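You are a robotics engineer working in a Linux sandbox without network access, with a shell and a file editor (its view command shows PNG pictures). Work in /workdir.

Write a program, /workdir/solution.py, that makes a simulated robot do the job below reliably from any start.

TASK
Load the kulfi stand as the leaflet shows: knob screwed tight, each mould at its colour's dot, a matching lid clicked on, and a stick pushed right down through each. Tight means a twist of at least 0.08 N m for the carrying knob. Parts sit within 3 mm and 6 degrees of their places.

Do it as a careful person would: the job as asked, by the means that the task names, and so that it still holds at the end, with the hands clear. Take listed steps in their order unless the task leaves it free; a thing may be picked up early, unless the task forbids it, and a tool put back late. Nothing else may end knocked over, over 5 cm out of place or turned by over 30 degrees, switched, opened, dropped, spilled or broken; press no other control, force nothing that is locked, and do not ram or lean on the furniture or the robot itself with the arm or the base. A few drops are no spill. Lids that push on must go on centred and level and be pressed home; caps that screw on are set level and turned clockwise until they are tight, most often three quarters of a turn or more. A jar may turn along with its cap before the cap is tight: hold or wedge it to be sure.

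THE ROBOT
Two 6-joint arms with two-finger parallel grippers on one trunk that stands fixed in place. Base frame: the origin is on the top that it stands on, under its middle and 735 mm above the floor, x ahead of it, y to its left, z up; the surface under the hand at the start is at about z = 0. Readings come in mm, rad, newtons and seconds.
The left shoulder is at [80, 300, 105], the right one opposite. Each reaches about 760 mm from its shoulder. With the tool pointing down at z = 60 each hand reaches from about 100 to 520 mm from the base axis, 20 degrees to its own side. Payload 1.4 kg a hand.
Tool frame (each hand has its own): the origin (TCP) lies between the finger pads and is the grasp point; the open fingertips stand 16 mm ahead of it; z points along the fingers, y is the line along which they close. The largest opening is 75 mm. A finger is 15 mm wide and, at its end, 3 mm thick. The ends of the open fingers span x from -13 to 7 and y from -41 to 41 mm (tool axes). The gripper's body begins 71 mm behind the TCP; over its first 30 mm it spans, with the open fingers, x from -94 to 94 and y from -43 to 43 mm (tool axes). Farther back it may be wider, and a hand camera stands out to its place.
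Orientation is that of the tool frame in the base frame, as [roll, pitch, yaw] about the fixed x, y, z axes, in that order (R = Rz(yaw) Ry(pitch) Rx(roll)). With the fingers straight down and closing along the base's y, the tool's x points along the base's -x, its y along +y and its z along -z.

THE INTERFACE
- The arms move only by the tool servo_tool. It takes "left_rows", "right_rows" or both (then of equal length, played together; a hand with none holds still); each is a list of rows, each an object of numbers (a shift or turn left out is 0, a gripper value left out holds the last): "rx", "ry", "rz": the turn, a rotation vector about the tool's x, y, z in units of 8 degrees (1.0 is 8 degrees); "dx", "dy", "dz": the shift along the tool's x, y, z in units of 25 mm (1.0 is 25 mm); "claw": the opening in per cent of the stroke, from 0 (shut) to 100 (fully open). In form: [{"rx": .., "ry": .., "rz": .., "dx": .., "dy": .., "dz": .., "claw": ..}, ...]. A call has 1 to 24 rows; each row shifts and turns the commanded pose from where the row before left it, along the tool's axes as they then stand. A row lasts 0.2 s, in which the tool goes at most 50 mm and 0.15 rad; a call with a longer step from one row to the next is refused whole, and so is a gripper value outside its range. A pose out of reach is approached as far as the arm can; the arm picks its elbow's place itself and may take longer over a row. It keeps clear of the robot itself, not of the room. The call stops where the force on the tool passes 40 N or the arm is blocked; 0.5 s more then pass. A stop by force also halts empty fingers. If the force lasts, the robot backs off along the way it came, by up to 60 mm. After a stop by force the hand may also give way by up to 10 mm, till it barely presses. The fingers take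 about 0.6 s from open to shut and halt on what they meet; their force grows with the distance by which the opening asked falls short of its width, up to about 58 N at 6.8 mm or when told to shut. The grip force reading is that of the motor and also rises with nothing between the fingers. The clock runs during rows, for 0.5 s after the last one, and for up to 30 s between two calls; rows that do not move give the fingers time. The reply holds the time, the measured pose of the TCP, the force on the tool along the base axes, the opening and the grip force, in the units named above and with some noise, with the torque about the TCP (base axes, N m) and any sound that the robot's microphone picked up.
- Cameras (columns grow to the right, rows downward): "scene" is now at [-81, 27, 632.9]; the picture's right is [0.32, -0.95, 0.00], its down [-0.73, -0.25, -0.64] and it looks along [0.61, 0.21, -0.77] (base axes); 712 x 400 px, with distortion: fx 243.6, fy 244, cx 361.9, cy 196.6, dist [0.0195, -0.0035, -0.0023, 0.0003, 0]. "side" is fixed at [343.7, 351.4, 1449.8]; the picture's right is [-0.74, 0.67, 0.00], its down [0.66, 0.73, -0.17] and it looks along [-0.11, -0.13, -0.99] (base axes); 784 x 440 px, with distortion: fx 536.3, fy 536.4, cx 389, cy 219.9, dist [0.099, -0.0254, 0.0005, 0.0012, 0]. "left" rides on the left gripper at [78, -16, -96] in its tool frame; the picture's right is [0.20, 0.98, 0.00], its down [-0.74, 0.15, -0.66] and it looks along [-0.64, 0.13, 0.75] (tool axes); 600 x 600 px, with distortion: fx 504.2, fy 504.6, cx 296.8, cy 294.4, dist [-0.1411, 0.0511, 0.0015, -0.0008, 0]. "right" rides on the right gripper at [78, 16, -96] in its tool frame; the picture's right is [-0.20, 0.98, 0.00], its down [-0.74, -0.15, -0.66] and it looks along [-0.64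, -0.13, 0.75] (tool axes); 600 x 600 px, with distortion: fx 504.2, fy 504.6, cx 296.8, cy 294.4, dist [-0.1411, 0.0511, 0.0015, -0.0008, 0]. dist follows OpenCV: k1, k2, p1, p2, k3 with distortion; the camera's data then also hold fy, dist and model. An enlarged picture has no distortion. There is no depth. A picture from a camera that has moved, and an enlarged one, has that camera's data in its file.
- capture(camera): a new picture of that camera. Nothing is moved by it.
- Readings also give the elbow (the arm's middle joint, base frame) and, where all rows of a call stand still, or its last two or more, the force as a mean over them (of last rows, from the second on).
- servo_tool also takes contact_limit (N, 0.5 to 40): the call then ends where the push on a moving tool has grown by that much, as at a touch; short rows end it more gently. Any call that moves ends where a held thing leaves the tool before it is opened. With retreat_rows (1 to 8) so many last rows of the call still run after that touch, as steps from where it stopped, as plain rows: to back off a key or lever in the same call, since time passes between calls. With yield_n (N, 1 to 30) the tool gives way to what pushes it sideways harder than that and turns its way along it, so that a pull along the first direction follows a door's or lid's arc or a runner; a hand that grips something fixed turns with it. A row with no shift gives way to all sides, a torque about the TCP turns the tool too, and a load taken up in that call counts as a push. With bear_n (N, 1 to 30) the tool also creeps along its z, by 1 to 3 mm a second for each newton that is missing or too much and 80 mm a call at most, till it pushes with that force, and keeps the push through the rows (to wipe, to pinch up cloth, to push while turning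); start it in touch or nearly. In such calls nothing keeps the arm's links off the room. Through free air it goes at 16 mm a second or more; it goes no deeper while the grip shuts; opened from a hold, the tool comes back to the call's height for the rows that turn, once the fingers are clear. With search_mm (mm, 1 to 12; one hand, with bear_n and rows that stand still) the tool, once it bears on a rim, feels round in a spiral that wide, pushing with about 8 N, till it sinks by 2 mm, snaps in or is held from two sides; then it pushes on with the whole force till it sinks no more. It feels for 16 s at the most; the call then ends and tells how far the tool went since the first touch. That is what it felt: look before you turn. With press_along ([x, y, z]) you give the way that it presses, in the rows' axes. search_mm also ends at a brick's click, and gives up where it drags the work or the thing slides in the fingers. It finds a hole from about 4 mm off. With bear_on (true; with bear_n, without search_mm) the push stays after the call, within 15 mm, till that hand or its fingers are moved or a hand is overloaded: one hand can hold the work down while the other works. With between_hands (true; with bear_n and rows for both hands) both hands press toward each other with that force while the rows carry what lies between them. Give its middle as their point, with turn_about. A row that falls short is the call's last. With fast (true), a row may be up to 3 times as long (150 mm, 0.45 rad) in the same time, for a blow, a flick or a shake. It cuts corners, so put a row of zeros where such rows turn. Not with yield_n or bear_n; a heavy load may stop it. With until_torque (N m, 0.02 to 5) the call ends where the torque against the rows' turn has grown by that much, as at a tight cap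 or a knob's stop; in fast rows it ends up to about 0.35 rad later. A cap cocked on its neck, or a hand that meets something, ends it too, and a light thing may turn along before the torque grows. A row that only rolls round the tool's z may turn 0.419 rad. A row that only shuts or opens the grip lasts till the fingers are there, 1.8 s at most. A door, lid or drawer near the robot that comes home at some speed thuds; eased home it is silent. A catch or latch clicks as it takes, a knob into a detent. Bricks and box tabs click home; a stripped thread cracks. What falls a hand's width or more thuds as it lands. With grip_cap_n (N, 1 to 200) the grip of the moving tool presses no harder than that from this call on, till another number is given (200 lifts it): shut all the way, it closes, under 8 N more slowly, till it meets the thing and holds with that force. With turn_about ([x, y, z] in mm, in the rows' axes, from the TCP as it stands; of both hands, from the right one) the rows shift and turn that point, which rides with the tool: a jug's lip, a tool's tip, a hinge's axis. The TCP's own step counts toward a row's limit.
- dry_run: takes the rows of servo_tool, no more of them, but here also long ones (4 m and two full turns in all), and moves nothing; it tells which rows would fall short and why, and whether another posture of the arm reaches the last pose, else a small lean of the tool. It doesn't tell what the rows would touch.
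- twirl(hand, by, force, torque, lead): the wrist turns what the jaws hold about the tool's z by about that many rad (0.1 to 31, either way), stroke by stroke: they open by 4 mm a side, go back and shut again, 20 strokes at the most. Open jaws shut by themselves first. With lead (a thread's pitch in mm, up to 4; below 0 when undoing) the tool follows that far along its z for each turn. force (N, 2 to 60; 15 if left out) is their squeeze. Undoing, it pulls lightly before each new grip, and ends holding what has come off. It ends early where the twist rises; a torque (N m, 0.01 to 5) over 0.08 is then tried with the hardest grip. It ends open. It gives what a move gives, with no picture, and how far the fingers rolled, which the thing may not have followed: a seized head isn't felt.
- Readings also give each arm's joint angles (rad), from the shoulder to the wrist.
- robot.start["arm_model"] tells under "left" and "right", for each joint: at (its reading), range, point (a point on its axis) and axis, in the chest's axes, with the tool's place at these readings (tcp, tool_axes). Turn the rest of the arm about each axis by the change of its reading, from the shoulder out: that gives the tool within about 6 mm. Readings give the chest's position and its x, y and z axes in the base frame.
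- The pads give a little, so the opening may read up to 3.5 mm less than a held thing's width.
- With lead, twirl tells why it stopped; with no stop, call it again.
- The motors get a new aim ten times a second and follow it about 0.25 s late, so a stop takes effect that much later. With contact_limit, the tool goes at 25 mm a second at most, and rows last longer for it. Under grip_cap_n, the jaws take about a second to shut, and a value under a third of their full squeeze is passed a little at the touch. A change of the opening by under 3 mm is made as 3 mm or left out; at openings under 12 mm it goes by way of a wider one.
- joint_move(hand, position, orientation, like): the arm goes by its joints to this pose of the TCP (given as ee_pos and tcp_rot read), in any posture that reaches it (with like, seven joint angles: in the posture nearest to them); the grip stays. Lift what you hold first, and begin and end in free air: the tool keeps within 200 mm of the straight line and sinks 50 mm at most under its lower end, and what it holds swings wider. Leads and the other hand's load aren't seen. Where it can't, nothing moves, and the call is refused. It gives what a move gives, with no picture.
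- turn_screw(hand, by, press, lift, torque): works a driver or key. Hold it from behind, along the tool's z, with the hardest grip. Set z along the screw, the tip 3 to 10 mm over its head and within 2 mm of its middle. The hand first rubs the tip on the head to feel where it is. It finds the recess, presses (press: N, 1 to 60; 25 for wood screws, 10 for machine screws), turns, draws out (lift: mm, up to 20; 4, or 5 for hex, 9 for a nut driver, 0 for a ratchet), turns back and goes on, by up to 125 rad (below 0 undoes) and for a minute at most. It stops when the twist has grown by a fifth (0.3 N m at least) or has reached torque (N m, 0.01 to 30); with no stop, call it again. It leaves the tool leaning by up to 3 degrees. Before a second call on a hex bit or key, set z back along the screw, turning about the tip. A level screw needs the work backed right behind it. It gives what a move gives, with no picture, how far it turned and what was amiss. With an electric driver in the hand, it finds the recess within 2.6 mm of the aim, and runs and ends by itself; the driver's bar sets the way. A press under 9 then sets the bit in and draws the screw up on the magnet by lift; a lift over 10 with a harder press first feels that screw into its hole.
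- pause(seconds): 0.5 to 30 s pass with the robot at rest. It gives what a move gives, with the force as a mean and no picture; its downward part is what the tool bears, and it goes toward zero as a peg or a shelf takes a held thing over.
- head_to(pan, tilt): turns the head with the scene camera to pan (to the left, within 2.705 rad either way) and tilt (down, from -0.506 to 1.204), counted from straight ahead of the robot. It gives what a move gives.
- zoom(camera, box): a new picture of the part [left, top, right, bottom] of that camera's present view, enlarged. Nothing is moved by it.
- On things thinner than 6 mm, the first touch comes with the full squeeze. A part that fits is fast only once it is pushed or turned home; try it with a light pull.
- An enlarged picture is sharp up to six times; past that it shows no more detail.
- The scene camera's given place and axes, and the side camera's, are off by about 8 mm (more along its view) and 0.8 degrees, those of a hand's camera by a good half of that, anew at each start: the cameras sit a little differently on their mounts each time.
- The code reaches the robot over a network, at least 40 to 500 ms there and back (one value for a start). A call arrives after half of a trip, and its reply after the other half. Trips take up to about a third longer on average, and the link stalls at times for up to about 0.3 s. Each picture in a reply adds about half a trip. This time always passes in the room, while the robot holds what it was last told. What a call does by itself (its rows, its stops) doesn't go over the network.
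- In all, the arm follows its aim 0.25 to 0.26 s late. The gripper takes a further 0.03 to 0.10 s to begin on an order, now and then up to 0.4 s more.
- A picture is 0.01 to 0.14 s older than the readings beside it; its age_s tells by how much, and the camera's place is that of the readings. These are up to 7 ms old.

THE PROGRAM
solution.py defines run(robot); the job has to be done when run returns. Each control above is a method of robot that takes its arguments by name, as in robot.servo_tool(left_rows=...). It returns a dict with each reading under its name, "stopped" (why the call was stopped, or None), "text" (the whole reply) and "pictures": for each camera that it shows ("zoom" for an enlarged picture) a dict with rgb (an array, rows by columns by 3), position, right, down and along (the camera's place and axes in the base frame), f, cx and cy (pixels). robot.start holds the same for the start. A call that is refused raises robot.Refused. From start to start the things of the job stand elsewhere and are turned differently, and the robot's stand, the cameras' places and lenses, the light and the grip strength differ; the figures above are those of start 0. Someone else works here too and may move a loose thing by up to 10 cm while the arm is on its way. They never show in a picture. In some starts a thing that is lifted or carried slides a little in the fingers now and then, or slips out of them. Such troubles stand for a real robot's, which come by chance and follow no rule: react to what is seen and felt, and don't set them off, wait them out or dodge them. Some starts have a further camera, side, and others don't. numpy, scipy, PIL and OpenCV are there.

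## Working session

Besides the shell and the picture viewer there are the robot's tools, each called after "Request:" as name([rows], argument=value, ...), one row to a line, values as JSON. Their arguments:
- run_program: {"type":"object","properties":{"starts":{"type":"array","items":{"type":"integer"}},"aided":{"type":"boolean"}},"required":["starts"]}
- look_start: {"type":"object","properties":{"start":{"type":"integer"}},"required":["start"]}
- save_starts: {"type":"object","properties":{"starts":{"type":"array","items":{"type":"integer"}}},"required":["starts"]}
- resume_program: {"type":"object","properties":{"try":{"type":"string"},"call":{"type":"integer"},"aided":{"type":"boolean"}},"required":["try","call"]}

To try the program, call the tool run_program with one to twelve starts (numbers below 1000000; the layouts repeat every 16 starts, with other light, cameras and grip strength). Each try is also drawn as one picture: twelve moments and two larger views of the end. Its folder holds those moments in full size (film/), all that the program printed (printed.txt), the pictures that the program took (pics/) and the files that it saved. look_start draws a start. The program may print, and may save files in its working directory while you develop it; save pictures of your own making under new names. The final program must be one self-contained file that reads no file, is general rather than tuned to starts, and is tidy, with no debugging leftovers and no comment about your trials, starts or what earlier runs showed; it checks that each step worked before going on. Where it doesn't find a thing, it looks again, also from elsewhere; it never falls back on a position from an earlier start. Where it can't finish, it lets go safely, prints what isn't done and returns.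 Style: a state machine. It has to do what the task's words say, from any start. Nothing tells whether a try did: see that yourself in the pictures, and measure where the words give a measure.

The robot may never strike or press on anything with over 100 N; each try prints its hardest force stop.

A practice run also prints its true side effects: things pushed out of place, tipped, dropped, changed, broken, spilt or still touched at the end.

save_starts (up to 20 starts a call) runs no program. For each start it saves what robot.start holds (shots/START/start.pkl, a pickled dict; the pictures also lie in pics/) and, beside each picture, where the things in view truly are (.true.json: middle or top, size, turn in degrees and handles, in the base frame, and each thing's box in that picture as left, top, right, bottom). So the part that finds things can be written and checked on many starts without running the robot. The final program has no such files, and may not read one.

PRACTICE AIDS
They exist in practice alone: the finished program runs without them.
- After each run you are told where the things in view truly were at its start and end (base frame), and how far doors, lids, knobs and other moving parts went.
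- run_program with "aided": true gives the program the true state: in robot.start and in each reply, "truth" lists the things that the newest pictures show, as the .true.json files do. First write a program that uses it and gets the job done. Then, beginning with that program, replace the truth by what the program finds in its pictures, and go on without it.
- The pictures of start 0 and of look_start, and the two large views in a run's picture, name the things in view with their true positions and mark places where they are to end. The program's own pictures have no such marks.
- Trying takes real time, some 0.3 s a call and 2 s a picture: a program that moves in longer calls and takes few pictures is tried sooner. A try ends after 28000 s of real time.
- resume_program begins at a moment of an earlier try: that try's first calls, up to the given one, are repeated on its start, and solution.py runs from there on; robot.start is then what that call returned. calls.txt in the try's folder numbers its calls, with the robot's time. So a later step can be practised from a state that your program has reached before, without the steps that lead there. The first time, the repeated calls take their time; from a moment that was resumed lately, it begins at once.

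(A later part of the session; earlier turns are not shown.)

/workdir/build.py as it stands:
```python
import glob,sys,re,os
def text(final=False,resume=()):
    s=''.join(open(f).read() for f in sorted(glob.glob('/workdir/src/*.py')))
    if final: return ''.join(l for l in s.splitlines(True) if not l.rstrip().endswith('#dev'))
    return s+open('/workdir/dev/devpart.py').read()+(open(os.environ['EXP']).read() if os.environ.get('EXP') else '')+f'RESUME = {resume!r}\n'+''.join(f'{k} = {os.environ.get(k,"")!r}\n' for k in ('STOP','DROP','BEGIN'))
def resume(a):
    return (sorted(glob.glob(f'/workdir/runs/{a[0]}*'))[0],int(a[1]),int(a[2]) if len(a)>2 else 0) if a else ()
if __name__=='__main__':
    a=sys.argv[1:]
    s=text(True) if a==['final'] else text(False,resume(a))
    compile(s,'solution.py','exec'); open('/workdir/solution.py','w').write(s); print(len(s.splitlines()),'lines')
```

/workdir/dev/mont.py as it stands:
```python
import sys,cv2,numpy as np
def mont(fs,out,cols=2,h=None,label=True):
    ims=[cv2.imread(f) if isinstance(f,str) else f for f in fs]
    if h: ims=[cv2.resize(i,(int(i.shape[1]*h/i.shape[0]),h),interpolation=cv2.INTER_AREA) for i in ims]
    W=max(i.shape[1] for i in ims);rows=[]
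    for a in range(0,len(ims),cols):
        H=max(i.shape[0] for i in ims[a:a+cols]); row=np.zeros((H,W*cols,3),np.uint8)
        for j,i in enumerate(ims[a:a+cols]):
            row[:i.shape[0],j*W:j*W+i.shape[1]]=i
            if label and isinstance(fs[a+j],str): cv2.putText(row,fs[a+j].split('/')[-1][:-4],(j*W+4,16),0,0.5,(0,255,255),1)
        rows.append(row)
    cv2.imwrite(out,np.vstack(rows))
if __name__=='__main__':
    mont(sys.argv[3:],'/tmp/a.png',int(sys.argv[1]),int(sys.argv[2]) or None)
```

```bash
cd /workdir && grep -nE "STATE search|TROUBLE|discover stick [2-9]" runs/026_start38/log.txt | cut -c1-140; awk -F'|' '$1>=89 && $1<=107' runs/026_start38/log.txt | grep -E "stick|servo" | cut -c1-120 | head -70; ls runs/026_start38 runs/026_start38/pics | head -30; cat dev/x0.py; cat dev/views.py
```

```text
164:77|108 see discover stick 4 sup 0.99 [ 317.17 -335.05   11.6 ] lean 0.4
170:77|108 see discover stick 4 sup 0.98 [ 297.18 -284.94   11.63] lean 0.41
176:77|108 see discover stick 4 sup 0.95 [ 247.   -335.2    11.66] lean 0.36
181:77|108 see discover stick 3 sup 0.91 [ 174.95 -333.28   12.52] lean 0.61
189:77|108 see discover stick 4 sup 0.8 [ 229.73 -287.64   11.95] lean 0.07
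290:77|108 STATE search rss 297 peak 331 cpu 66
1870:643|1184 TROUBLE the pink lid is not seen where it was
2008:652|1199 STATE search rss 337 peak 451 cpu 298
2150:672|1271 see discover stick 2 sup 0.9 [ 158.05 -281.79   10.88] lean 1.24
89|179    servo l 12  [228.3, 419.6, 201.8] F [-0.2, 1.1, -1.1] T [0.03, 0.02, 0.03] o 75.2 0.0  
90|181    servo r 7  [206.8, -252.8, 181.9] F [3.2, 0.4, 4.4] T [0.06, -0.03, 0.06] o 75.2 0.0  
92|183    servo r 8  [192.1, -279.4, 182.3] F [3.3, -0.1, 4.7] T [-0.01, -0.02, 0.02] o 75.2 0.0  
94|185    servo r 8  [206.1, -302.4, 180.0] F [-0.1, 2.1, -2.1] T [-0.03, 0.02, -0.09] o 75.2 0.0  
95|185 see stick False sup 0.49 [ 417.75 -334.86   11.85] lean 1.09 d [ 0.57  1.15 -0.02]
95|185 see stick True sup 0.63 [ 417.06 -336.26   11.88] lean 1.28 d [-0.13 -0.07  0.  ]
95|185 see stick False sup 0.24 [ 421.35 -338.71   11.92] lean 1.13 d [ 4.08 -2.66  0.05]
95|185 see stick False sup 0.05 [ 417.22 -335.97   11.87] lean 1.03 d [ 0.01 -0.03  0.  ]
95|185 see stick False sup 0.05 [ 417.23 -335.95   11.87] lean 1.05 d [ 0.04  0.01 -0.  ]
95|185 see stick False sup 0.43 [ 226.21 -279.95   12.65] lean 0.79 d [-2.1   0.36  0.  ]
95|185 see stick True sup 0.95 [ 226.18 -287.05   11.43] lean 0.45 d [-2.34 -7.09 -1.21]
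95|185 see stick True sup 0.72 [ 229.47 -282.74   12.65] lean 0.11 d [ 0.98 -3.17  0.01]
95|185 see stick True sup 0.91 [ 224.73 -283.39   12.87] lean 0.33 d [-3.36 -3.97  0.23]
95|185 see stick True sup 0.92 [ 224.69 -283.45   12.89] lean 0.34 d [-3.39 -4.04  0.25]
95|185 see stick False sup 0.08 [ 387.63 -331.42   11.57] lean 1.17 d [ 0.13  0.19 -0.  ]
95|185 see stick True sup 0.58 [ 388.92 -332.15   11.59] lean 1.27 d [ 1.64 -0.4   0.01]
95|185 see stick False sup 0.12 [ 386.87 -329.55   11.53] lean 1.28 d [-0.43  2.22 -0.05]
95|185 see stick False sup 0.03 [ 387.24 -331.36   11.57] lean 1.01 d [ 0.09  0.15 -0.  ]
95|185 see stick False sup 0.06 [ 387.22 -331.42   11.57] lean 0.98 d [ 0.03  0.05 -0.  ]
95|185 see stick True sup 0.67 [ 434.68 -338.47   12.14] lean 1.01 d [-0.12 -0.01  0.  ]
95|185 see stick False sup 0.23 [ 439.19 -333.6    12.08] lean 0.67 d [ 4.32  4.52 -0.06]
95|185 see stick False sup 0.22 [ 439.   -333.89   12.08] lean 0.73 d [ 4.17  4.29 -0.06]
95|185 see stick False sup 0.41 [ 407.   -329.51   11.72] lean 1.33 d [ 2.48  4.93 -0.12]
95|185 see stick True sup 0.63 [ 410.65 -335.45   11.84] lean 1.38 d [ 6.19 -0.97 -0.01]
95|185 see stick False sup 0.0 [ 404.74 -334.42   11.84] lean 1.16 d [ 0.02 -0.13  0.  ]
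95|185 see stick False sup 0.08 [ 404.68 -334.46   11.85] lean 1.06 d [-0.17 -0.28  0.01]
95|185 see stick False sup 0.08 [ 404.69 -334.45   11.85] lean 1.07 d [-0.13 -0.25  0.  ]
95|185 see stick False sup 0.19 [ 383.31 -346.37   11.  ] lean 0.36 d [-1.63  4.62 -0.02]
95|185 see stick True sup 0.61 [ 384.96 -350.68   11.03] lean 0.44 d [-0.13  0.08 -0.  ]
95|185 see stick False sup 0.0 [ 385.03 -350.82   11.03] lean 0.4 d [-0.02 -0.03 -0.  ]
95|185 see stick False sup 0.0 [ 385.   -350.85   11.03] lean 0.4 d [-0.05 -0.06 -0.  ]
95|185 see stick False sup 0.23 [ 220.07 -292.     11.02] lean 8.9 d [-0.4  -0.21  0.07]
95|185 see stick False sup 0.29 [ 220.4  -291.69   10.95] lean 9.19 d [-0.02  0.45 -0.05]
95|185 see stick True sup 0.68 [ 219.93 -292.08   11.05] lean 9.05 d [-0.29 -0.32  0.07]
95|185 see stick True sup 0.75 [ 224.33 -283.28   11.12] lean 3.76 d [ 0.7  -0.2   0.74]
95|185 see stick True sup 0.76 [ 221.41 -280.8    11.66] lean 6.29 d [-0.31  0.61  1.05]
95|185 see stick False sup 0.12 [ 393.95 -303.84  124.37] lean 60.49 d [-0.29  0.13 -0.54]
95|185 see stick True sup 0.6 [ 394.74 -305.41  127.05] lean 60.36 d [ 0.92 -0.92  2.24]
95|185 see stick True sup 0.61 [ 394.71 -305.49  127.08] lean 60.35 d [ 0.91 -0.99  2.28]
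95|185 see stick False sup 0.08 [ 379.63 -293.75  126.8 ] lean 49.46 d [ 0.31 -0.28  0.48]
95|185 see stick True sup 0.47 [ 379.33 -293.74  126.5 ] lean 49.54 d [ 0.1  -0.02  0.11]
95|185 see stick True sup 0.59 [ 379.4  -293.88  126.66] lean 49.55 d [ 0.15 -0.18  0.26]
95|185 see stick True sup 0.39 [ 297.35 -285.79   45.36] lean 89.97 d [-0.    0.21 -0.29]
95|185 see stick True sup 0.59 [ 297.36 -286.09   45.66] lean 89.97 d [-0.    0.    0.01]
95|185 see stick True sup 0.4 [ 297.36 -288.24   44.69] lean 89.87 d [ 0.   -1.95 -0.86]
95|185 see stick True sup 0.57 [ 297.72 -283.05   44.99] lean 90.03 d [ 0.37  2.99 -0.73]
95|185 see stick True sup 0.6 [ 297.71 -283.01   44.98] lean 90.02 d [ 0.36  2.97 -0.72]
95|185 see stick True sup 0.39 [ 275.01 -286.45   45.64] lean 89.87 d [-0.    0.02 -0.26]
95|185 see stick True sup 0.64 [ 275.01 -286.3    45.88] lean 89.8 d [0.   0.01 0.05]
95|185 see stick True sup 0.4 [ 275.   -289.07   45.71] lean 89.82 d [-0.01 -2.39 -0.14]
95|185 see stick True sup 0.51 [ 274.98 -283.37   44.92] lean 89.88 d [-0.02  2.83 -0.99]
95|185 see stick True sup 0.48 [ 275.   -283.69   44.96] lean 89.86 d [-0.01  2.77 -0.92]
95|185 see stick True sup 0.53 [ 198.65 -346.7    44.06] lean 88.16 d [-0.    0.03  0.04]
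95|185 see stick True sup 0.42 [ 198.67 -347.57   43.92] lean 88.17 d [ 0.06 -2.16 -0.11]
95|185 see stick True sup 0.45 [ 198.66 -348.43   43.91] lean 88.17 d [ 0.06 -3.92 -0.12]
95|185 see stick True sup 0.54 [ 198.58 -343.38   44.12] lean 88.16 d [-0.04  2.17  0.09]
95|185 see stick True sup 0.55 [ 198.57 -343.49   44.19] lean 88.15 d [-0.05  2.19  0.18]
95|185 see stick True sup 0.53 [ 313.5  -342.     47.75] lean 91.84 d [-0.    0.03  0.04]
95|185 see stick True sup 0.42 [ 313.56 -345.51   47.59] lean 91.83 d [ 0.03 -2.16 -0.11]
95|185 see stick True sup 0.45 [ 313.52 -348.16   47.58] lean 91.83 d [-0.03 -3.92 -0.12]
95|185 see stick True sup 0.54 [ 313.47 -341.04   47.8 ] lean 91.84 d [-0.06  2.17  0.09]
95|185 see stick True sup 0.54 [ 313.48 -341.01   47.72] lean 91.81 d [-0.06  2.11  0.04]
96|207    servo r 15  [274.3, -264.0, 181.2] F [-2.6, -1.0, -2.2] T [0.0, 0.07, 0.08] o 75.2 0.1  
98|210    servo r 8  [269.3, -283.8, 182.8] F [-3.1, -0.7, -4.3] T [0.01, -0.08, -0.13] o 75.2 0.1  
100|212    servo r 8  [275.2, -309.1, 179.4] F [-3.8, 1.3, -5.5] T [0.06, -0.1, -0.06] o 75.2 0.1  
101|212 see stick True sup 0.55 [ 464.81 -347.88   11.66] lean 1.6 d [ 3.89 -2.32  0.01]
101|212 see stick False sup 0.09 [ 460.47 -346.36   11.63] lean 1.43 d [-0.67 -0.37 -0.02]
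101|212 see stick False sup 0.08 [ 460.72 -345.77   11.64] lean 1.33 d [-0.26  0.19 -0.  ]
101|212 see stick True sup 0.72 [ 457.6  -477.32   11.89] lean 0.23 d [-0.02  0.02 -0.  ]
101|212 see stick True sup 0.66 [ 477.04 -500.32   11.98] lean 0.72 d [-0.04  0.01  0.  ]
runs/026_start38:
calls.txt
film
film.png
log.txt
pics
printed.txt
rec.pkl
sight.pkl
snaps
solution.py

runs/026_start38/pics:
000_left.json
000_left.png
000_right.json
000_right.png
000_scene.json
000_scene.png
000_side.json
000_side.png
010_zoom.json
010_zoom.png
011_zoom.json
011_zoom.png
012_zoom.json
012_zoom.png
013_zoom.json
013_zoom.png
014_zoom.json
exec(open('/workdir/dev/w0.py').read())
def drilljob(run):
    n=[l.split('|')[0] for l in open(folder(run)+'/log.txt') if 'DRILL snap' in l][0]; return at(run,int(n))
def mkview(job,d):
    v=View(dict(rgb=cv2.imdecode(d['rgb'],1),f=d['f'],cx=d['c'][0],cy=d['c'][1]),d['eye'],d['frame'],np.ones(3))
    if d['hand']:
        arm=getattr(job,d['hand']); tool=Pose(*arm.chain.forward(d['state']+arm.errors[:6])); lens=arm.lens(arm.errors).origin
        v.hides=lambda p:behind_fingers(tool.local(p),lens,d['opening'])
    return v
def drill(run): return [(int(f[-6:-4]),pickle.load(open(f,'rb'))) for f in sorted(glob.glob(folder(run)+'/drill/*.pkl'))]
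def tile(ims,cols,h,name='/tmp/a.png'):
    ims=[cv2.resize(i,(h*i.shape[1]//i.shape[0],h),interpolation=cv2.INTER_AREA) for i in ims]; w=max(i.shape[1] for i in ims)
    ims=[np.pad(i,((0,0),(0,w-i.shape[1]),(0,0))) for i in ims]; ims+=[ims[0]*0]*(-len(ims)%cols)
    cv2.imwrite(name,np.vstack([np.hstack(ims[i:i+cols]) for i in range(0,len(ims),cols)]))
# montage of the zoom pictures of given calls: views.py RUN COLS HEIGHT call...
exec(open('/workdir/dev/w0.py').read())
old=RECORDS(folder(sys.argv[1])); mont([old[int(n)][2]['pictures']['zoom']['file'] for n in sys.argv[4:]],'/tmp/a.png',int(sys.argv[2]),int(sys.argv[3]) or None)
```

```bash
cd /workdir && python3 dev/views.py 026_start38 3 420 71 74 77 91 93 95 && cat dev/w0.py
```

```text
# at(run, call): Job restored from a snapshot, with the current src; recview(job, run, call): a recorded view
import sys,os; sys.path[:0]=['/workdir','/workdir/dev']
import build; exec(compile(build.text(),'sol','exec'))
from mont import mont
os.makedirs('/tmp/w',exist_ok=True); os.chdir('/tmp/w')
def LOG(*a): pass
def folder(run): return sorted(glob.glob(f'/workdir/runs/{run}*'))[0]
def at(run,call):
    D=LOAD(folder(run),call)
    class R: Refused=RuntimeError
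    rb=R(); rb.start=D['start']; job=Job(rb); RESTORE(job,D); return job
_old={}
def recview(job,run,call):
    name,kw,r=_old.setdefault(run,None) and _old[run][call] or _old.__setitem__(run,RECORDS(folder(run))) or _old[run][call]
    p=dict(r['pictures']['zoom']); p['rgb']=cv2.imread(p['file'])[...,::-1].copy(); job.robot.zoom=lambda **k:dict(pictures=dict(zoom=p))
    cam={'scene':job.eyes.head,'left':job.left,'right':job.right}[kw['camera']]
    if kw['camera']!='scene': cam.opening=r.get(cam.hand+'_opening') or next(_old[run][n][2][cam.hand+'_opening'] for n in range(call,0,-1) if cam.hand+'_opening' in _old[run][n][2])
    return cam.look(np.array([200.,0,0]),100)
def overlay(view,items,hidden=None,text=None):
    im=view.rgb[...,::-1].copy()
    for shape,pose in items:
        for u in view.project(visible_outline(view,shape,pose,hidden)[0]): cv2.circle(im,(int(u[0]*16),int(u[1]*16)),16,(0,0,255) if shape.name not in('mould','lid') else (255,0,0),-1,cv2.LINE_AA,4)
    if text: cv2.putText(im,text,(4,20),0,0.7,(0,255,255),2)
    return im
```

View /tmp/a.png

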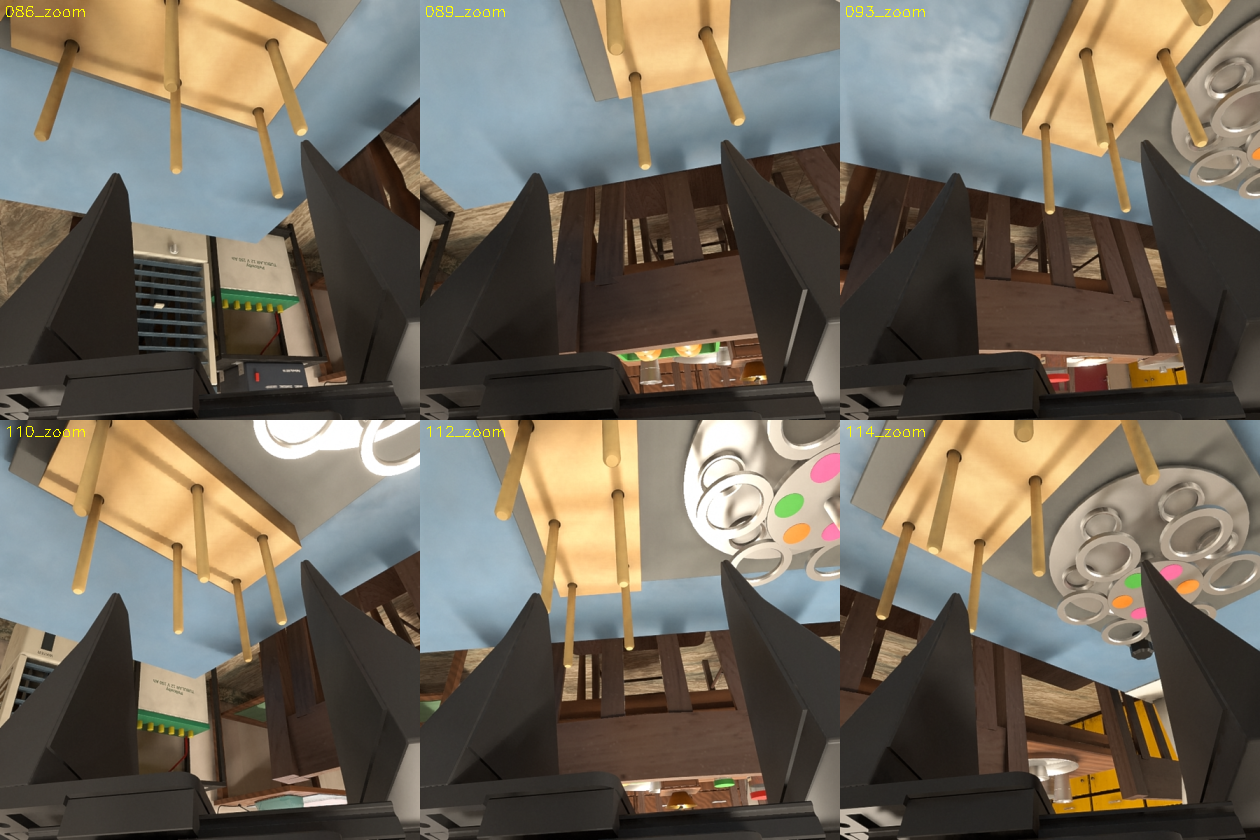

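```bash
cd /workdir && for d in runs/026_*; do echo "== $d"; grep -E "STATE (search|inventory)|TROUBLE" $d/log.txt | cut -c1-110; awk '/STATE (choose|search)/{exit} /part /{print}' $d/log.txt | grep -c part;  awk '/STATE (choose|search)/{exit} /discover stick [2-9]/{print}' $d/log.txt | cut -c1-90; tail -1 $d/log.txt | cut -c1-100; done
```

```text
== runs/026_start32
33|57 STATE inventory rss 161 peak 181 cpu 9
247|549 TROUBLE the left arm comes too near the robot itself
463|918 TROUBLE the orange mould is not seen in the fingers
464|922 TROUBLE the orange mould slipped out of the fingers
474|942 STATE search rss 305 peak 340 cpu 90
19
74|125 see discover stick 3 sup 0.95 [ 347.7  -282.16   12.01] lean 0.18
74|125 see discover stick 4 sup 0.98 [ 367.81 -332.02   11.9 ] lean 0.16
74|125 see discover stick 4 sup 0.94 [ 294.69 -335.95   11.89] lean 0.73
74|125 see discover stick 4 sup 0.93 [ 277.76 -282.28   12.12] lean 0.26
74|125 see discover stick 3 sup 0.92 [ 227.87 -332.38   12.15] lean 0.22
74|125 see discover stick 2 sup 0.95 [ 207.66 -282.47   12.19] lean 0.26
1105|1926 END real 1445.06 cpu 151.01
== runs/026_start33
33|52 STATE inventory rss 164 peak 182 cpu 10
306|596 TROUBLE the pink mould slipped out of the fingers
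315|612 STATE search rss 293 peak 342 cpu 64
352|677 TROUBLE the pink mould is not seen where it was
361|696 STATE search rss 346 peak 451 cpu 81
1022|1629 TROUBLE the stand is not as it was
1036|1652 TROUBLE the stand is not as it was
1092|1726 TROUBLE the stand is not as it was
1155|1808 TROUBLE the stand is not as it was
1159|1815 TROUBLE the stand is not as it was
1163|1823 TROUBLE the stand is not as it was
1167|1830 TROUBLE the stand is not as it was
1171|1838 TROUBLE the stand is not as it was
1175|1845 TROUBLE the stand is not as it was
1179|1852 TROUBLE the stand is not as it was
1183|1860 TROUBLE the stand is not as it was
1187|1867 TROUBLE the stand is not as it was
1191|1875 TROUBLE the stand is not as it was
1195|1882 TROUBLE the stand is not as it was
19
75|118 see discover stick 4 sup 1.0 [ 299.66 -337.58   11.68] lean 0.34
75|118 see discover stick 3 sup 0.98 [ 369.6  -337.52   11.52] lean 0.48
75|118 see discover stick 3 sup 0.99 [ 349.79 -287.3    11.65] lean 0.38
75|118 see discover stick 4 sup 0.94 [ 279.87 -287.26   11.76] lean 0.26
75|118 see discover stick 3 sup 0.97 [ 229.54 -337.76   11.8 ] lean 0.28
75|118 see discover stick 3 sup 0.93 [ 207.58 -285.64   12.6 ] lean 0.75
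1196|1886 END real 1456.48 cpu 178.6
== runs/026_start35
33|58 STATE inventory rss 166 peak 184 cpu 10
19
74|132 see discover stick 4 sup 0.97 [ 344.69 -335.78   12.3 ] lean 0.62
74|132 see discover stick 2 sup 0.99 [ 366.76 -387.81   11.39] lean 0.82
74|132 see discover stick 4 sup 0.98 [ 296.59 -388.12   11.65] lean 0.67
74|132 see discover stick 4 sup 0.91 [ 276.83 -337.77   11.66] lean 0.61
74|132 see discover stick 4 sup 0.93 [ 221.82 -386.07   12.37] lean 0.49
74|132 see discover stick 3 sup 0.77 [ 201.88 -333.2    12.14] lean 0.64
1044|1748 END real 1287.1 cpu 112.38
== runs/026_start37
34|50 STATE inventory rss 165 peak 183 cpu 10
19
75|112 see discover stick 2 sup 0.99 [ 365.21 -387.24   11.88] lean 0.29
75|112 see discover stick 4 sup 0.9 [ 344.77 -338.29   11.43] lean 0.74
75|112 see discover stick 4 sup 0.94 [ 295.25 -387.34   11.97] lean 0.17
75|112 see discover stick 4 sup 0.88 [ 275.06 -337.28   11.9 ] lean 0.21
75|112 see discover stick 4 sup 0.95 [ 221.9  -388.4    12.39] lean 0.47
75|112 see discover stick 4 sup 0.89 [ 204.71 -337.64   11.92] lean 0.3
998|1430 END real 1156.37 cpu 110.34
== runs/026_start38
35|50 STATE inventory rss 166 peak 186 cpu 10
77|108 STATE search rss 297 peak 331 cpu 66
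643|1184 TROUBLE the pink lid is not seen where it was
652|1199 STATE search rss 337 peak 451 cpu 298
17
77|108 see discover stick 4 sup 0.99 [ 317.17 -335.05   11.6 ] lean 0.4
77|108 see discover stick 4 sup 0.98 [ 297.18 -284.94   11.63] lean 0.41
77|108 see discover stick 4 sup 0.95 [ 247.   -335.2    11.66] lean 0.36
77|108 see discover stick 3 sup 0.91 [ 174.95 -333.28   12.52] lean 0.61
77|108 see discover stick 4 sup 0.8 [ 229.73 -287.64   11.95] lean 0.07
1182|1889 END real 1594.71 cpu 382.78
== runs/026_start40
33|48 STATE inventory rss 163 peak 181 cpu 9
74|105 STATE search rss 306 peak 338 cpu 48
535|902 TROUBLE the right arm finds no free way
543|919 TROUBLE the right arm finds no free way
829|1294 TROUBLE the right arm finds no free way
837|1311 TROUBLE the right arm finds no free way
845|1328 TROUBLE the right arm finds no free way
853|1346 TROUBLE the right arm finds no free way
874|1383 TROUBLE the right arm cannot reach
1080|1636 TROUBLE the stand is not as it was
1093|1653 TROUBLE the stand is not as it was
18
74|105 see discover stick 4 sup 0.97 [ 372.46 -337.3    11.75] lean 0.28
74|105 see discover stick 4 sup 0.96 [ 302.4  -337.48   11.84] lean 0.16
74|105 see discover stick 4 sup 0.95 [ 282.45 -287.28   11.84] lean 0.17
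74|105 see discover stick 3 sup 0.98 [ 352.44 -287.24   11.77] lean 0.26
74|105 see discover stick 4 sup 0.97 [ 232.29 -337.65   11.92] lean 0.13
74|105 see discover stick 4 sup 0.96 [ 212.19 -287.57   11.91] lean 0.18
1154|1734 END real 1448.03 cpu 206.8
== runs/026_start41
33|53 STATE inventory rss 163 peak 181 cpu 10
74|118 STATE search rss 295 peak 329 cpu 46
18
74|118 see discover stick 2 sup 0.95 [ 369.52 -387.79   11.22] lean 0.55
74|118 see discover stick 3 sup 1.0 [ 349.32 -337.25   10.99] lean 0.96
74|118 see discover stick 4 sup 0.98 [ 297.37 -387.73   11.91] lean 0.24
74|118 see discover stick 5 sup 0.96 [ 227.56 -387.19   11.61] lean 0.43
74|118 see discover stick 4 sup 0.89 [ 277.07 -337.71   11.89] lean 0.28
74|118 see discover stick 4 sup 0.87 [ 207.42 -337.14   11.65] lean 0.46
1061|1635 END real 1284.96 cpu 124.66
== runs/026_start42
33|60 STATE inventory rss 165 peak 183 cpu 10
234|523 TROUBLE the left arm finds no free way
256|571 TROUBLE the left arm comes too near the robot itself
19
74|137 see discover stick 3 sup 0.98 [ 352.68 -330.31   12.39] lean 0.34
74|137 see discover stick 2 sup 0.98 [ 375.17 -382.09   11.67] lean 0.33
74|137 see discover stick 4 sup 0.98 [ 300.64 -382.79   11.95] lean 0.35
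74|137 see discover stick 4 sup 0.91 [ 284.61 -332.43   11.56] lean 0.46
74|137 see discover stick 4 sup 0.8 [ 230.13 -377.74   12.2 ] lean 0.25
74|137 see discover stick 3 sup 0.88 [ 213.03 -332.02   11.98] lean 0.05
1111|1969 END real 1425.36 cpu 153.09
```

```bash
cd /workdir && cat src/e_arm.py
```

```text
# ---------------------------------------------------------------- cameras and arms

def enlarge(robot, camera, start, direction, half_angle):
    """An enlarged picture about a direction that is given in the camera's axes."""
    picture = start["pictures"][camera]
    size = np.array(picture["rgb"].shape[1::-1], float)
    half = np.clip(half_angle * picture["f"] / size[1], 1 / 12, 0.5) * size
    middle = direction[:2] / max(direction[2], 1e-3) * picture["f"] + [picture["cx"], picture["cy"]]
    middle = np.clip(middle, half, size - half)
    box = [float(value) for value in (*(middle - half), *(middle + half))]
    return robot.zoom(camera=camera, box=box)["pictures"]["zoom"]


class Head:
    """The scene camera. errors holds the turn and the shift by which it is off its stated pose."""

    SPREAD = np.r_[np.full(3, 0.8 * DEG), np.full(3, 8.0)]

    def __init__(self, robot):
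        self.robot, self.errors, self.balance = robot, np.zeros(6), np.ones(3)
        self.stated = camera_pose(robot.start["pictures"]["scene"])

    @staticmethod
    def camera(stated, errors):
        return stated[0] + errors[3:], stated[1] @ turn(errors[:3])

    def correct(self, errors):
        self.errors = errors

    def look(self, point, size):
        eye, frame = self.camera(self.stated, self.errors)
        direction = (point - eye) @ frame
        picture = enlarge(self.robot, "scene", self.robot.start, direction, size / 2 / direction[2])
        self.stated = camera_pose(picture)
        view = View(picture, *self.camera(self.stated, self.errors), self.balance)
        view.source = self, self.stated
        return view


def hand_spheres(opening):
    """Centres and radii of spheres that cover the gripper and its camera, in the tool frame."""
    spheres = []
    for z in (14.5, 10, 4, -3, -11, -20, -29, -39, -50, -62):
        back, front, thick = (np.interp(z, FINGER_Z, edge) for edge in (FINGER_BACK, FINGER_FRONT, FINGER_THICK))
        r = min(thick / 2, 9)
        for x in np.linspace(back + r, front - r, 2 + int((front - back) / (6 + 2 * r))):
            for y in {r, thick - r}:
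                spheres += [(x, side * (opening / 2 + y), z, r) for side in (-1, 1)]
    spheres += [(x, y, -82, 13) for x in np.linspace(-84, 0, 6) for y in np.linspace(-35, 35, 5)]
    spheres += [(-46, 0, z, 34) for z in (-115, -140)] + [(-82, 0, -103, 16)]
    spheres += [(x, 0, -123 + 0.16 * x, 14) for x in (0, 20, 40, 60)]
    spheres = np.array(spheres)
    return spheres[:, :3], spheres[:, 3]


class Arm:
    """An arm with its hand camera.

    errors holds the six joints' offsets from their readings, the turn and the shift of the
    camera on its mount, and the shift of the arm's foot. Postures and poses here are the
    true ones, with these applied.
    """

    SPREAD = np.r_[np.array([0.7, 0.7, 1, 2.5, 2, 2, 0.4, 0.4, 0.4]) * DEG, 3, 3, 5, 11, 1.5, 1.5]
    STROKE = 75.0
    FOOT = np.array([6.0, 72, 38])      # half sizes of the core of the arm's foot

    def __init__(self, robot, hand, room):
        self.robot, self.hand, self.room = robot, hand, room
        model, chest = robot.start["arm_model"][hand], np.array(robot.start["chest position"])
        self.stated, self.chain = Chain(model, chest), Chain(model, chest)
        eye, frame = camera_pose(robot.start["pictures"][hand])
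        tool = Pose(model["tcp"] + chest, Rotation.from_matrix(np.array(model["tool_axes"]).T).as_matrix())
        self.mount = Pose(tool.local(eye), tool.frame.T @ frame)
        self.errors, self.balance = np.zeros(15), np.ones(3)
        self.other = self.load = self.grip = self.hold = None
        self.barred = []        # postures where the robot would not go on, to spare itself
        self.random = np.random.default_rng(0)
        self.read(robot.start)

    # What it is and sees

    def read(self, reply):
        self.reply, self.opening = reply, reply[f"{self.hand}_opening"]
        self.reading = self.chain.angles(reply[f"{self.hand}_joint angles"])
        frame = Rotation.from_euler("xyz", reply[f"{self.hand}_tcp_rot"]).as_matrix()
        finer = self.stated.inverse(np.array(reply[f"{self.hand}_ee_pos"]), frame)
        if np.abs(finer - self.reading).max() < 0.02:
            self.reading = finer
        if self.load:
            self.load.pose = carried(self.hold, *self.pose)

    @property
    def posture(self):
        return self.reading + self.errors[:6]

    @property
    def pose(self):
        return self.chain.forward(self.posture)

    def lens(self, errors):
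        return Pose(self.mount.origin + errors[9:12], self.mount.frame @ turn(errors[6:9]))

    def camera(self, reading, errors):
        pose = carried(self.lens(errors), *self.stated.forward(reading + errors[:6]))
        return pose.origin + errors[12:], pose.frame

    def correct(self, errors):
        self.errors, self.chain.base = errors, self.stated.base + errors[12:]

    def look(self, point, size):
        """A picture from the hand that spans size mm about the point."""
        eye, frame = self.camera(self.reading, self.errors)
        direction = (point - eye) @ frame
        picture = enlarge(self.robot, self.hand, self.robot.start, direction, size / 2 / max(direction[2], 1))
        eye, frame = camera_pose(picture)
        axes = frame @ self.mount.frame.T
        self.reading = self.stated.inverse(eye - axes @ self.mount.origin, axes)
        tool, lens, opening = Pose(*self.pose), self.lens(self.errors).origin, self.opening
        view = View(picture, *self.camera(self.reading, self.errors), self.balance,
                    hides=lambda points: behind_fingers(tool.local(points), lens, opening))
        view.source = self, self.reading
        return view

    # Where it can go

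    def postures(self, tcp, frame):
        """The postures for these poses, and how far each is from a joint's limit.

        Where the wrist cannot bend quite far enough, the tool leans outward a little, and
        the slack is negative by that lean. It is -inf for poses out of reach.
        """
        q, ease = self.chain.inverse(tcp, frame), 0.0
        outward = np.cross(heading(np.nan_to_num(q[..., 0])), UP)
        for _ in range(2):
            ease = np.clip(ease + np.nan_to_num(q[..., 3] - self.errors[3] - self.chain.high[3] + 0.015), 0, 6 * DEG)
            q = self.chain.inverse(tcp, turn(outward * ease[..., None]) @ frame)
        slack = self.chain.slack(q - self.errors[:6])
        return np.nan_to_num(q), np.where(slack < -0.005, -np.inf, np.where(ease > 0, -ease, slack))

    def bones(self, q):
        """Centres of spheres of 42 mm that cover the wrist and the forearm."""
        joints = self.chain.joints(q)
        forearm = [joints[..., 1:2, :] * share + joints[..., 2:3, :] * (1 - share) for share in (0.25, 0.5)]
        return np.concatenate([joints[..., 2:, :]] + forearm, -2)

    def clearance(self, q, opening, ignore=(), with_load=True, floor=BOARD):
        """The least gap between this arm with its load and anything else, for each posture.

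        floor is the height of the surface under the fingertips.
        """
        centres, radii = hand_spheres(opening)
        centres, radii = np.vstack([centres, self.mount.origin + [7, 0, -9]]), np.r_[radii, 22]
        if self.load:
            ignore = (*ignore, self.load)
            if with_load:
                hull = self.hold.world(self.load.shape.hull)
                centres, radii = np.vstack([centres, hull]), np.r_[radii, np.ones(len(hull))]
        tcp, frame = self.chain.forward(q)
        hand = tcp[:, None] + centres @ frame.transpose(0, 2, 1)
        bones = self.bones(q)
        points, sizes = np.concatenate([hand, bones], 1), np.r_[radii, np.full(bones.shape[1], 42)]
        free = np.minimum(self.room.distance(points, ignore, 66.0), self.room.fence(points))
        floors = np.r_[np.where(centres[:, 2] > -35, floor, BOARD), np.full(bones.shape[1], BOARD)]
        free = np.minimum(free, points[..., 2] - floors + 3)
        for centre in (*self.other.bones(self.other.posture), self.other.pose[0] + 50 * UP):
            free = np.minimum(free, np.linalg.norm(points - centre, axis=-1) - 110)
        shoulder, elbow = self.chain.joints(q)[:, :2, None].transpose(1, 0, 2, 3)
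        upper = elbow - shoulder
        share = (((hand - shoulder) * upper).sum(-1) / (upper * upper).sum(-1)).clip(0, 1)[..., None]
        own = np.linalg.norm([hand - shoulder - share * upper, (np.abs(hand - self.chain.base) - self.FOOT).clip(0)], axis=-1)
        free[:, :len(radii)] = np.minimum(free[:, :len(radii)], own.min(0) - 38)
        return np.min([(free - sizes).min(1)] + [self.effort(q, barred) / 3 - 12 for barred in self.barred], 0)

    def sight(self, tcp, frame, point, ignore=()):
        """How freely the camera sees the point from each pose, in mm."""
        eyes = tcp + frame @ self.mount.origin
        rays = point + (eyes - point)[:, None] * np.linspace(0.15, 1, 24)[:, None]
        return np.minimum(self.room.distance(rays, (*ignore, self.load)), self.room.fence(rays)).min(1)

    @staticmethod
    def effort(a, b):
        """Roughly how far the hand moves between two postures, in mm."""
        return np.linalg.norm((a - b) * [330, 330, 330, 200, 200, 110], axis=-1)

    def route(self, goal, opening, margin=10.0):
        """Postures that lead to the goal on straight lines in joint space, clear of everything."""
        start = self.posture
        ends = np.array([start, goal])
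        room_at_ends = self.clearance(ends, opening)

        def passable(a, b):
            line = np.linspace(a, b, 3 + int(self.effort(a, b) / 9))
            needed = np.minimum(room_at_ends - 0.7 + self.effort(line[:, None], ends) / 15, margin).min(1)
            return all((self.clearance(line[part], opening) > needed[part]).all()
                       for part in (slice(1, None, 4), slice(None)))

        if passable(start, goal):
            return [goal]
        tcp, frame = self.chain.forward(ends)
        share = self.random.choice([0, 0, 0.25, 0.5, 0.75, 1, 1], (500, 1))
        between, axes = self.chain.forward(start + share * (goal - start))
        scale = self.random.uniform(0, 1, (500, 1))
        places = between + self.random.normal(0, 70, (500, 3)) * scale ** 2 * [1, 1, 0]
        places[:, 2] += self.random.uniform(10, 150, 500)
        outward = np.cross(unit((places - self.chain.base) * [1, 1, 0]), UP)
        vias, slack = self.postures(places, turn(outward * scale * 25 * DEG) @ axes)
        vias = vias[slack > 0.03]
        vias = vias[self.clearance(vias, opening) > margin]
        vias = vias[np.argsort(self.effort(start, vias) + self.effort(vias, goal))][:140]
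        near_start, near_goal = [], []
        for via in vias:
            leaves, arrives = passable(start, via), passable(via, goal)
            if leaves and arrives:
                return [via, goal]
            pairs = [(via, b) for b in near_goal] * leaves + [(a, via) for a in near_start] * arrives
            for a, b in sorted(pairs, key=lambda pair: -min(self.chain.forward(np.array(pair))[0][:, 2]))[:3]:
                if passable(a, b):
                    return [a, b, goal]
            near_start += [via] * leaves
            near_goal += [via] * arrives
        if margin > 5:
            return self.route(goal, opening, 4.0)
        raise Trouble(f"the {self.hand} arm finds no free way")

    # How it moves

    def rows(self, postures, step, arc=0.12):
        """Rows of at most step mm and arc rad that lead through the postures, gently at both ends."""
        corners = np.vstack([self.posture, postures]) - self.errors[:6]
        line = np.vstack([np.linspace(a, b, 30) for a, b in zip(corners, corners[1:])])
        tcp, frame = self.chain.forward(line)
        lengths = np.maximum(np.linalg.norm(np.diff(tcp, axis=0), axis=1) / step,
                             angle_between(frame[1:], frame[:-1]) / arc)
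        along = np.r_[0, np.cumsum(lengths + 1e-9)]
        count = int(np.ceil(along[-1]))
        marks = np.r_[0, np.arange(count) + 0.5, count] if count > 1 else np.array([0, 1])
        line = np.column_stack([np.interp(marks * along[-1] / count, along, joint) for joint in line.T])
        tcp, frame = self.chain.forward(line)
        shifts = np.einsum("ni,nij->nj", np.diff(tcp, axis=0), frame[:-1]) / 25
        turns = Rotation.from_matrix(frame[:-1].transpose(0, 2, 1) @ frame[1:]).as_rotvec() / (8 * DEG)
        return [dict(zip(("dx", "dy", "dz", "rx", "ry", "rz"), map(float, row)))
                for row in np.hstack([shifts, turns])]

    def allows(self, tcp, frame):
        """Ask the robot whether it would go to a pose near by and a little beyond, or would stop short of itself."""
        goal = self.postures(tcp + 3 * unit(self.chain.base - tcp), frame)[0]
        if "would meet the robot" in self.robot.dry_run(**{f"{self.hand}_rows": self.rows([goal], 40, 0.5)})["text"]:
            self.barred.append(goal)
            return False
        return True

    def servo(self, rows, **options):
        """Play the rows; returns why they were stopped, or None."""
        for first in range(0, len(rows), 24):
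            self.read(self.robot.servo_tool(**{f"{self.hand}_rows": rows[first:first + 24]}, **options))
            stopped = self.reply["stopped"]
            self.check_load(wait="left the tool" in (stopped or ""))
            if "would meet the robot" in self.reply["text"]:
                self.barred.append(self.posture)
                raise Trouble(f"the {self.hand} arm comes too near the robot itself")
            if stopped:
                return stopped
        return None

    def check_load(self, wait):
        """Notice that the fingers have shut on nothing."""
        if self.load and wait:
            self.read(self.robot.pause(seconds=1.5))
        if self.load and self.opening < 0.6 * self.load.shape.radius:
            part, self.load = self.load, None
            part.lose()
            raise Trouble(f"the {part} slipped out of the fingers")

    def travel(self, goal, opening=None):
        """Go to a posture round all obstacles; an empty hand takes the opening on its way."""
        for via in self.route(goal, max(self.opening, opening or 0)):
            rows = self.rows([via], 22 if self.load else 32)
            if opening:
                rows[0]["claw"] = 100 * opening / self.STROKE
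            if self.servo(rows):
                raise Trouble(f"the {self.hand} arm was stopped on its way")

    def slide(self, tcp, frame, step=15.0, arc=0.12, **options):
        """Go straight to a pose; returns why the move was stopped, or None."""
        here, axes = self.pose
        rotation = Rotation.from_matrix(frame @ axes.T).as_rotvec()
        shares = np.linspace(0, 1, 7 + int(np.linalg.norm(rotation) / 0.1))[1:, None]
        line, slack = self.postures(here + shares * (tcp - here), turn(shares * rotation) @ axes)
        if slack.min() == -np.inf:
            raise Trouble(f"the {self.hand} arm cannot reach")
        return self.servo(self.rows(line, step, arc), **options)

    def creep(self, tcp, frame, touch=22):
        """Go slowly to a pose unless something is in the way; returns how far it fell short.

        Friction in the joints can pass for a touch, so a stop counts only when it recurs.
        """
        for attempt in range(4):
            before = self.pose[0]
            stopped = self.slide(tcp, frame, 5.0, contact_limit=touch)
            if not stopped or (attempt and np.linalg.norm(self.pose[0] - before) < 1.5):
                break
        return float(np.linalg.norm(tcp - self.pose[0]))

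    def settle(self, tcp, frame, within=0.7):
        """Go to a pose near by, and correct what the soft joints leave of the way."""
        tip = self.hold.origin if self.load else np.array([0, 0, 12.0])
        goal, slack = self.postures(tcp, frame)
        if slack > -np.inf:
            eased = self.chain.forward(goal)[1]
            tcp, frame = tcp + (frame - eased) @ tip, eased
        misses = []
        for _ in range(7):
            here, axes = self.pose
            off = tcp + frame @ tip - here - axes @ tip
            misses.append(np.linalg.norm(off))
            if len(misses) > 2 and misses[-1] > max(4, 0.7 * misses[-3]):
                self.ease_off(unit(off))
                raise Trouble(f"something is in the way of the {self.hand} hand")
            LOG('settle', off, angle_between(frame, axes) / DEG)  #dev
            if np.hypot(off[0], off[1]) < within and abs(off[2]) < 2 * within and angle_between(frame, axes) < 1.2 * DEG:
                return
            self.nudge(tcp, frame)

    def nudge(self, tcp, frame):
        """One step toward a pose near by; a short step is taken only in part, since it tends to overshoot."""
        here, axes = self.pose
        share = 1.0 if np.linalg.norm(tcp - here) > 3 else 0.8
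        rotation = Rotation.from_matrix(frame @ axes.T).as_rotvec()
        if self.slide(here + share * (tcp - here), turn(share * rotation) @ axes, 8.0):
            raise Trouble(f"the {self.hand} arm was stopped")

    def push(self, direction, force, **options):
        """Press in a direction with this force and ease off again; returns whether something snapped."""
        way = [float(value) for value in direction @ self.pose[1]]
        self.servo([{"dz": 0.0}] * 8, bear_n=force, press_along=way, **options)
        heard = self.reply["text"].partition("heard:")[2]
        self.ease_off(direction)
        return "snap" in heard or "click" in heard

    def ease_off(self, direction):
        """End the push of the soft joints: a stop at a touch brings their aim back to where the tool is."""
        step = dict(zip(("dx", "dy", "dz"), map(float, direction @ self.pose[1] * 1.5 / 25)))
        self.servo([step] * 4, contact_limit=0.5)

    def jaws(self, opening, **options):
        self.servo([{"claw": 100 * min(opening / self.STROKE, 1)}], **options)
```

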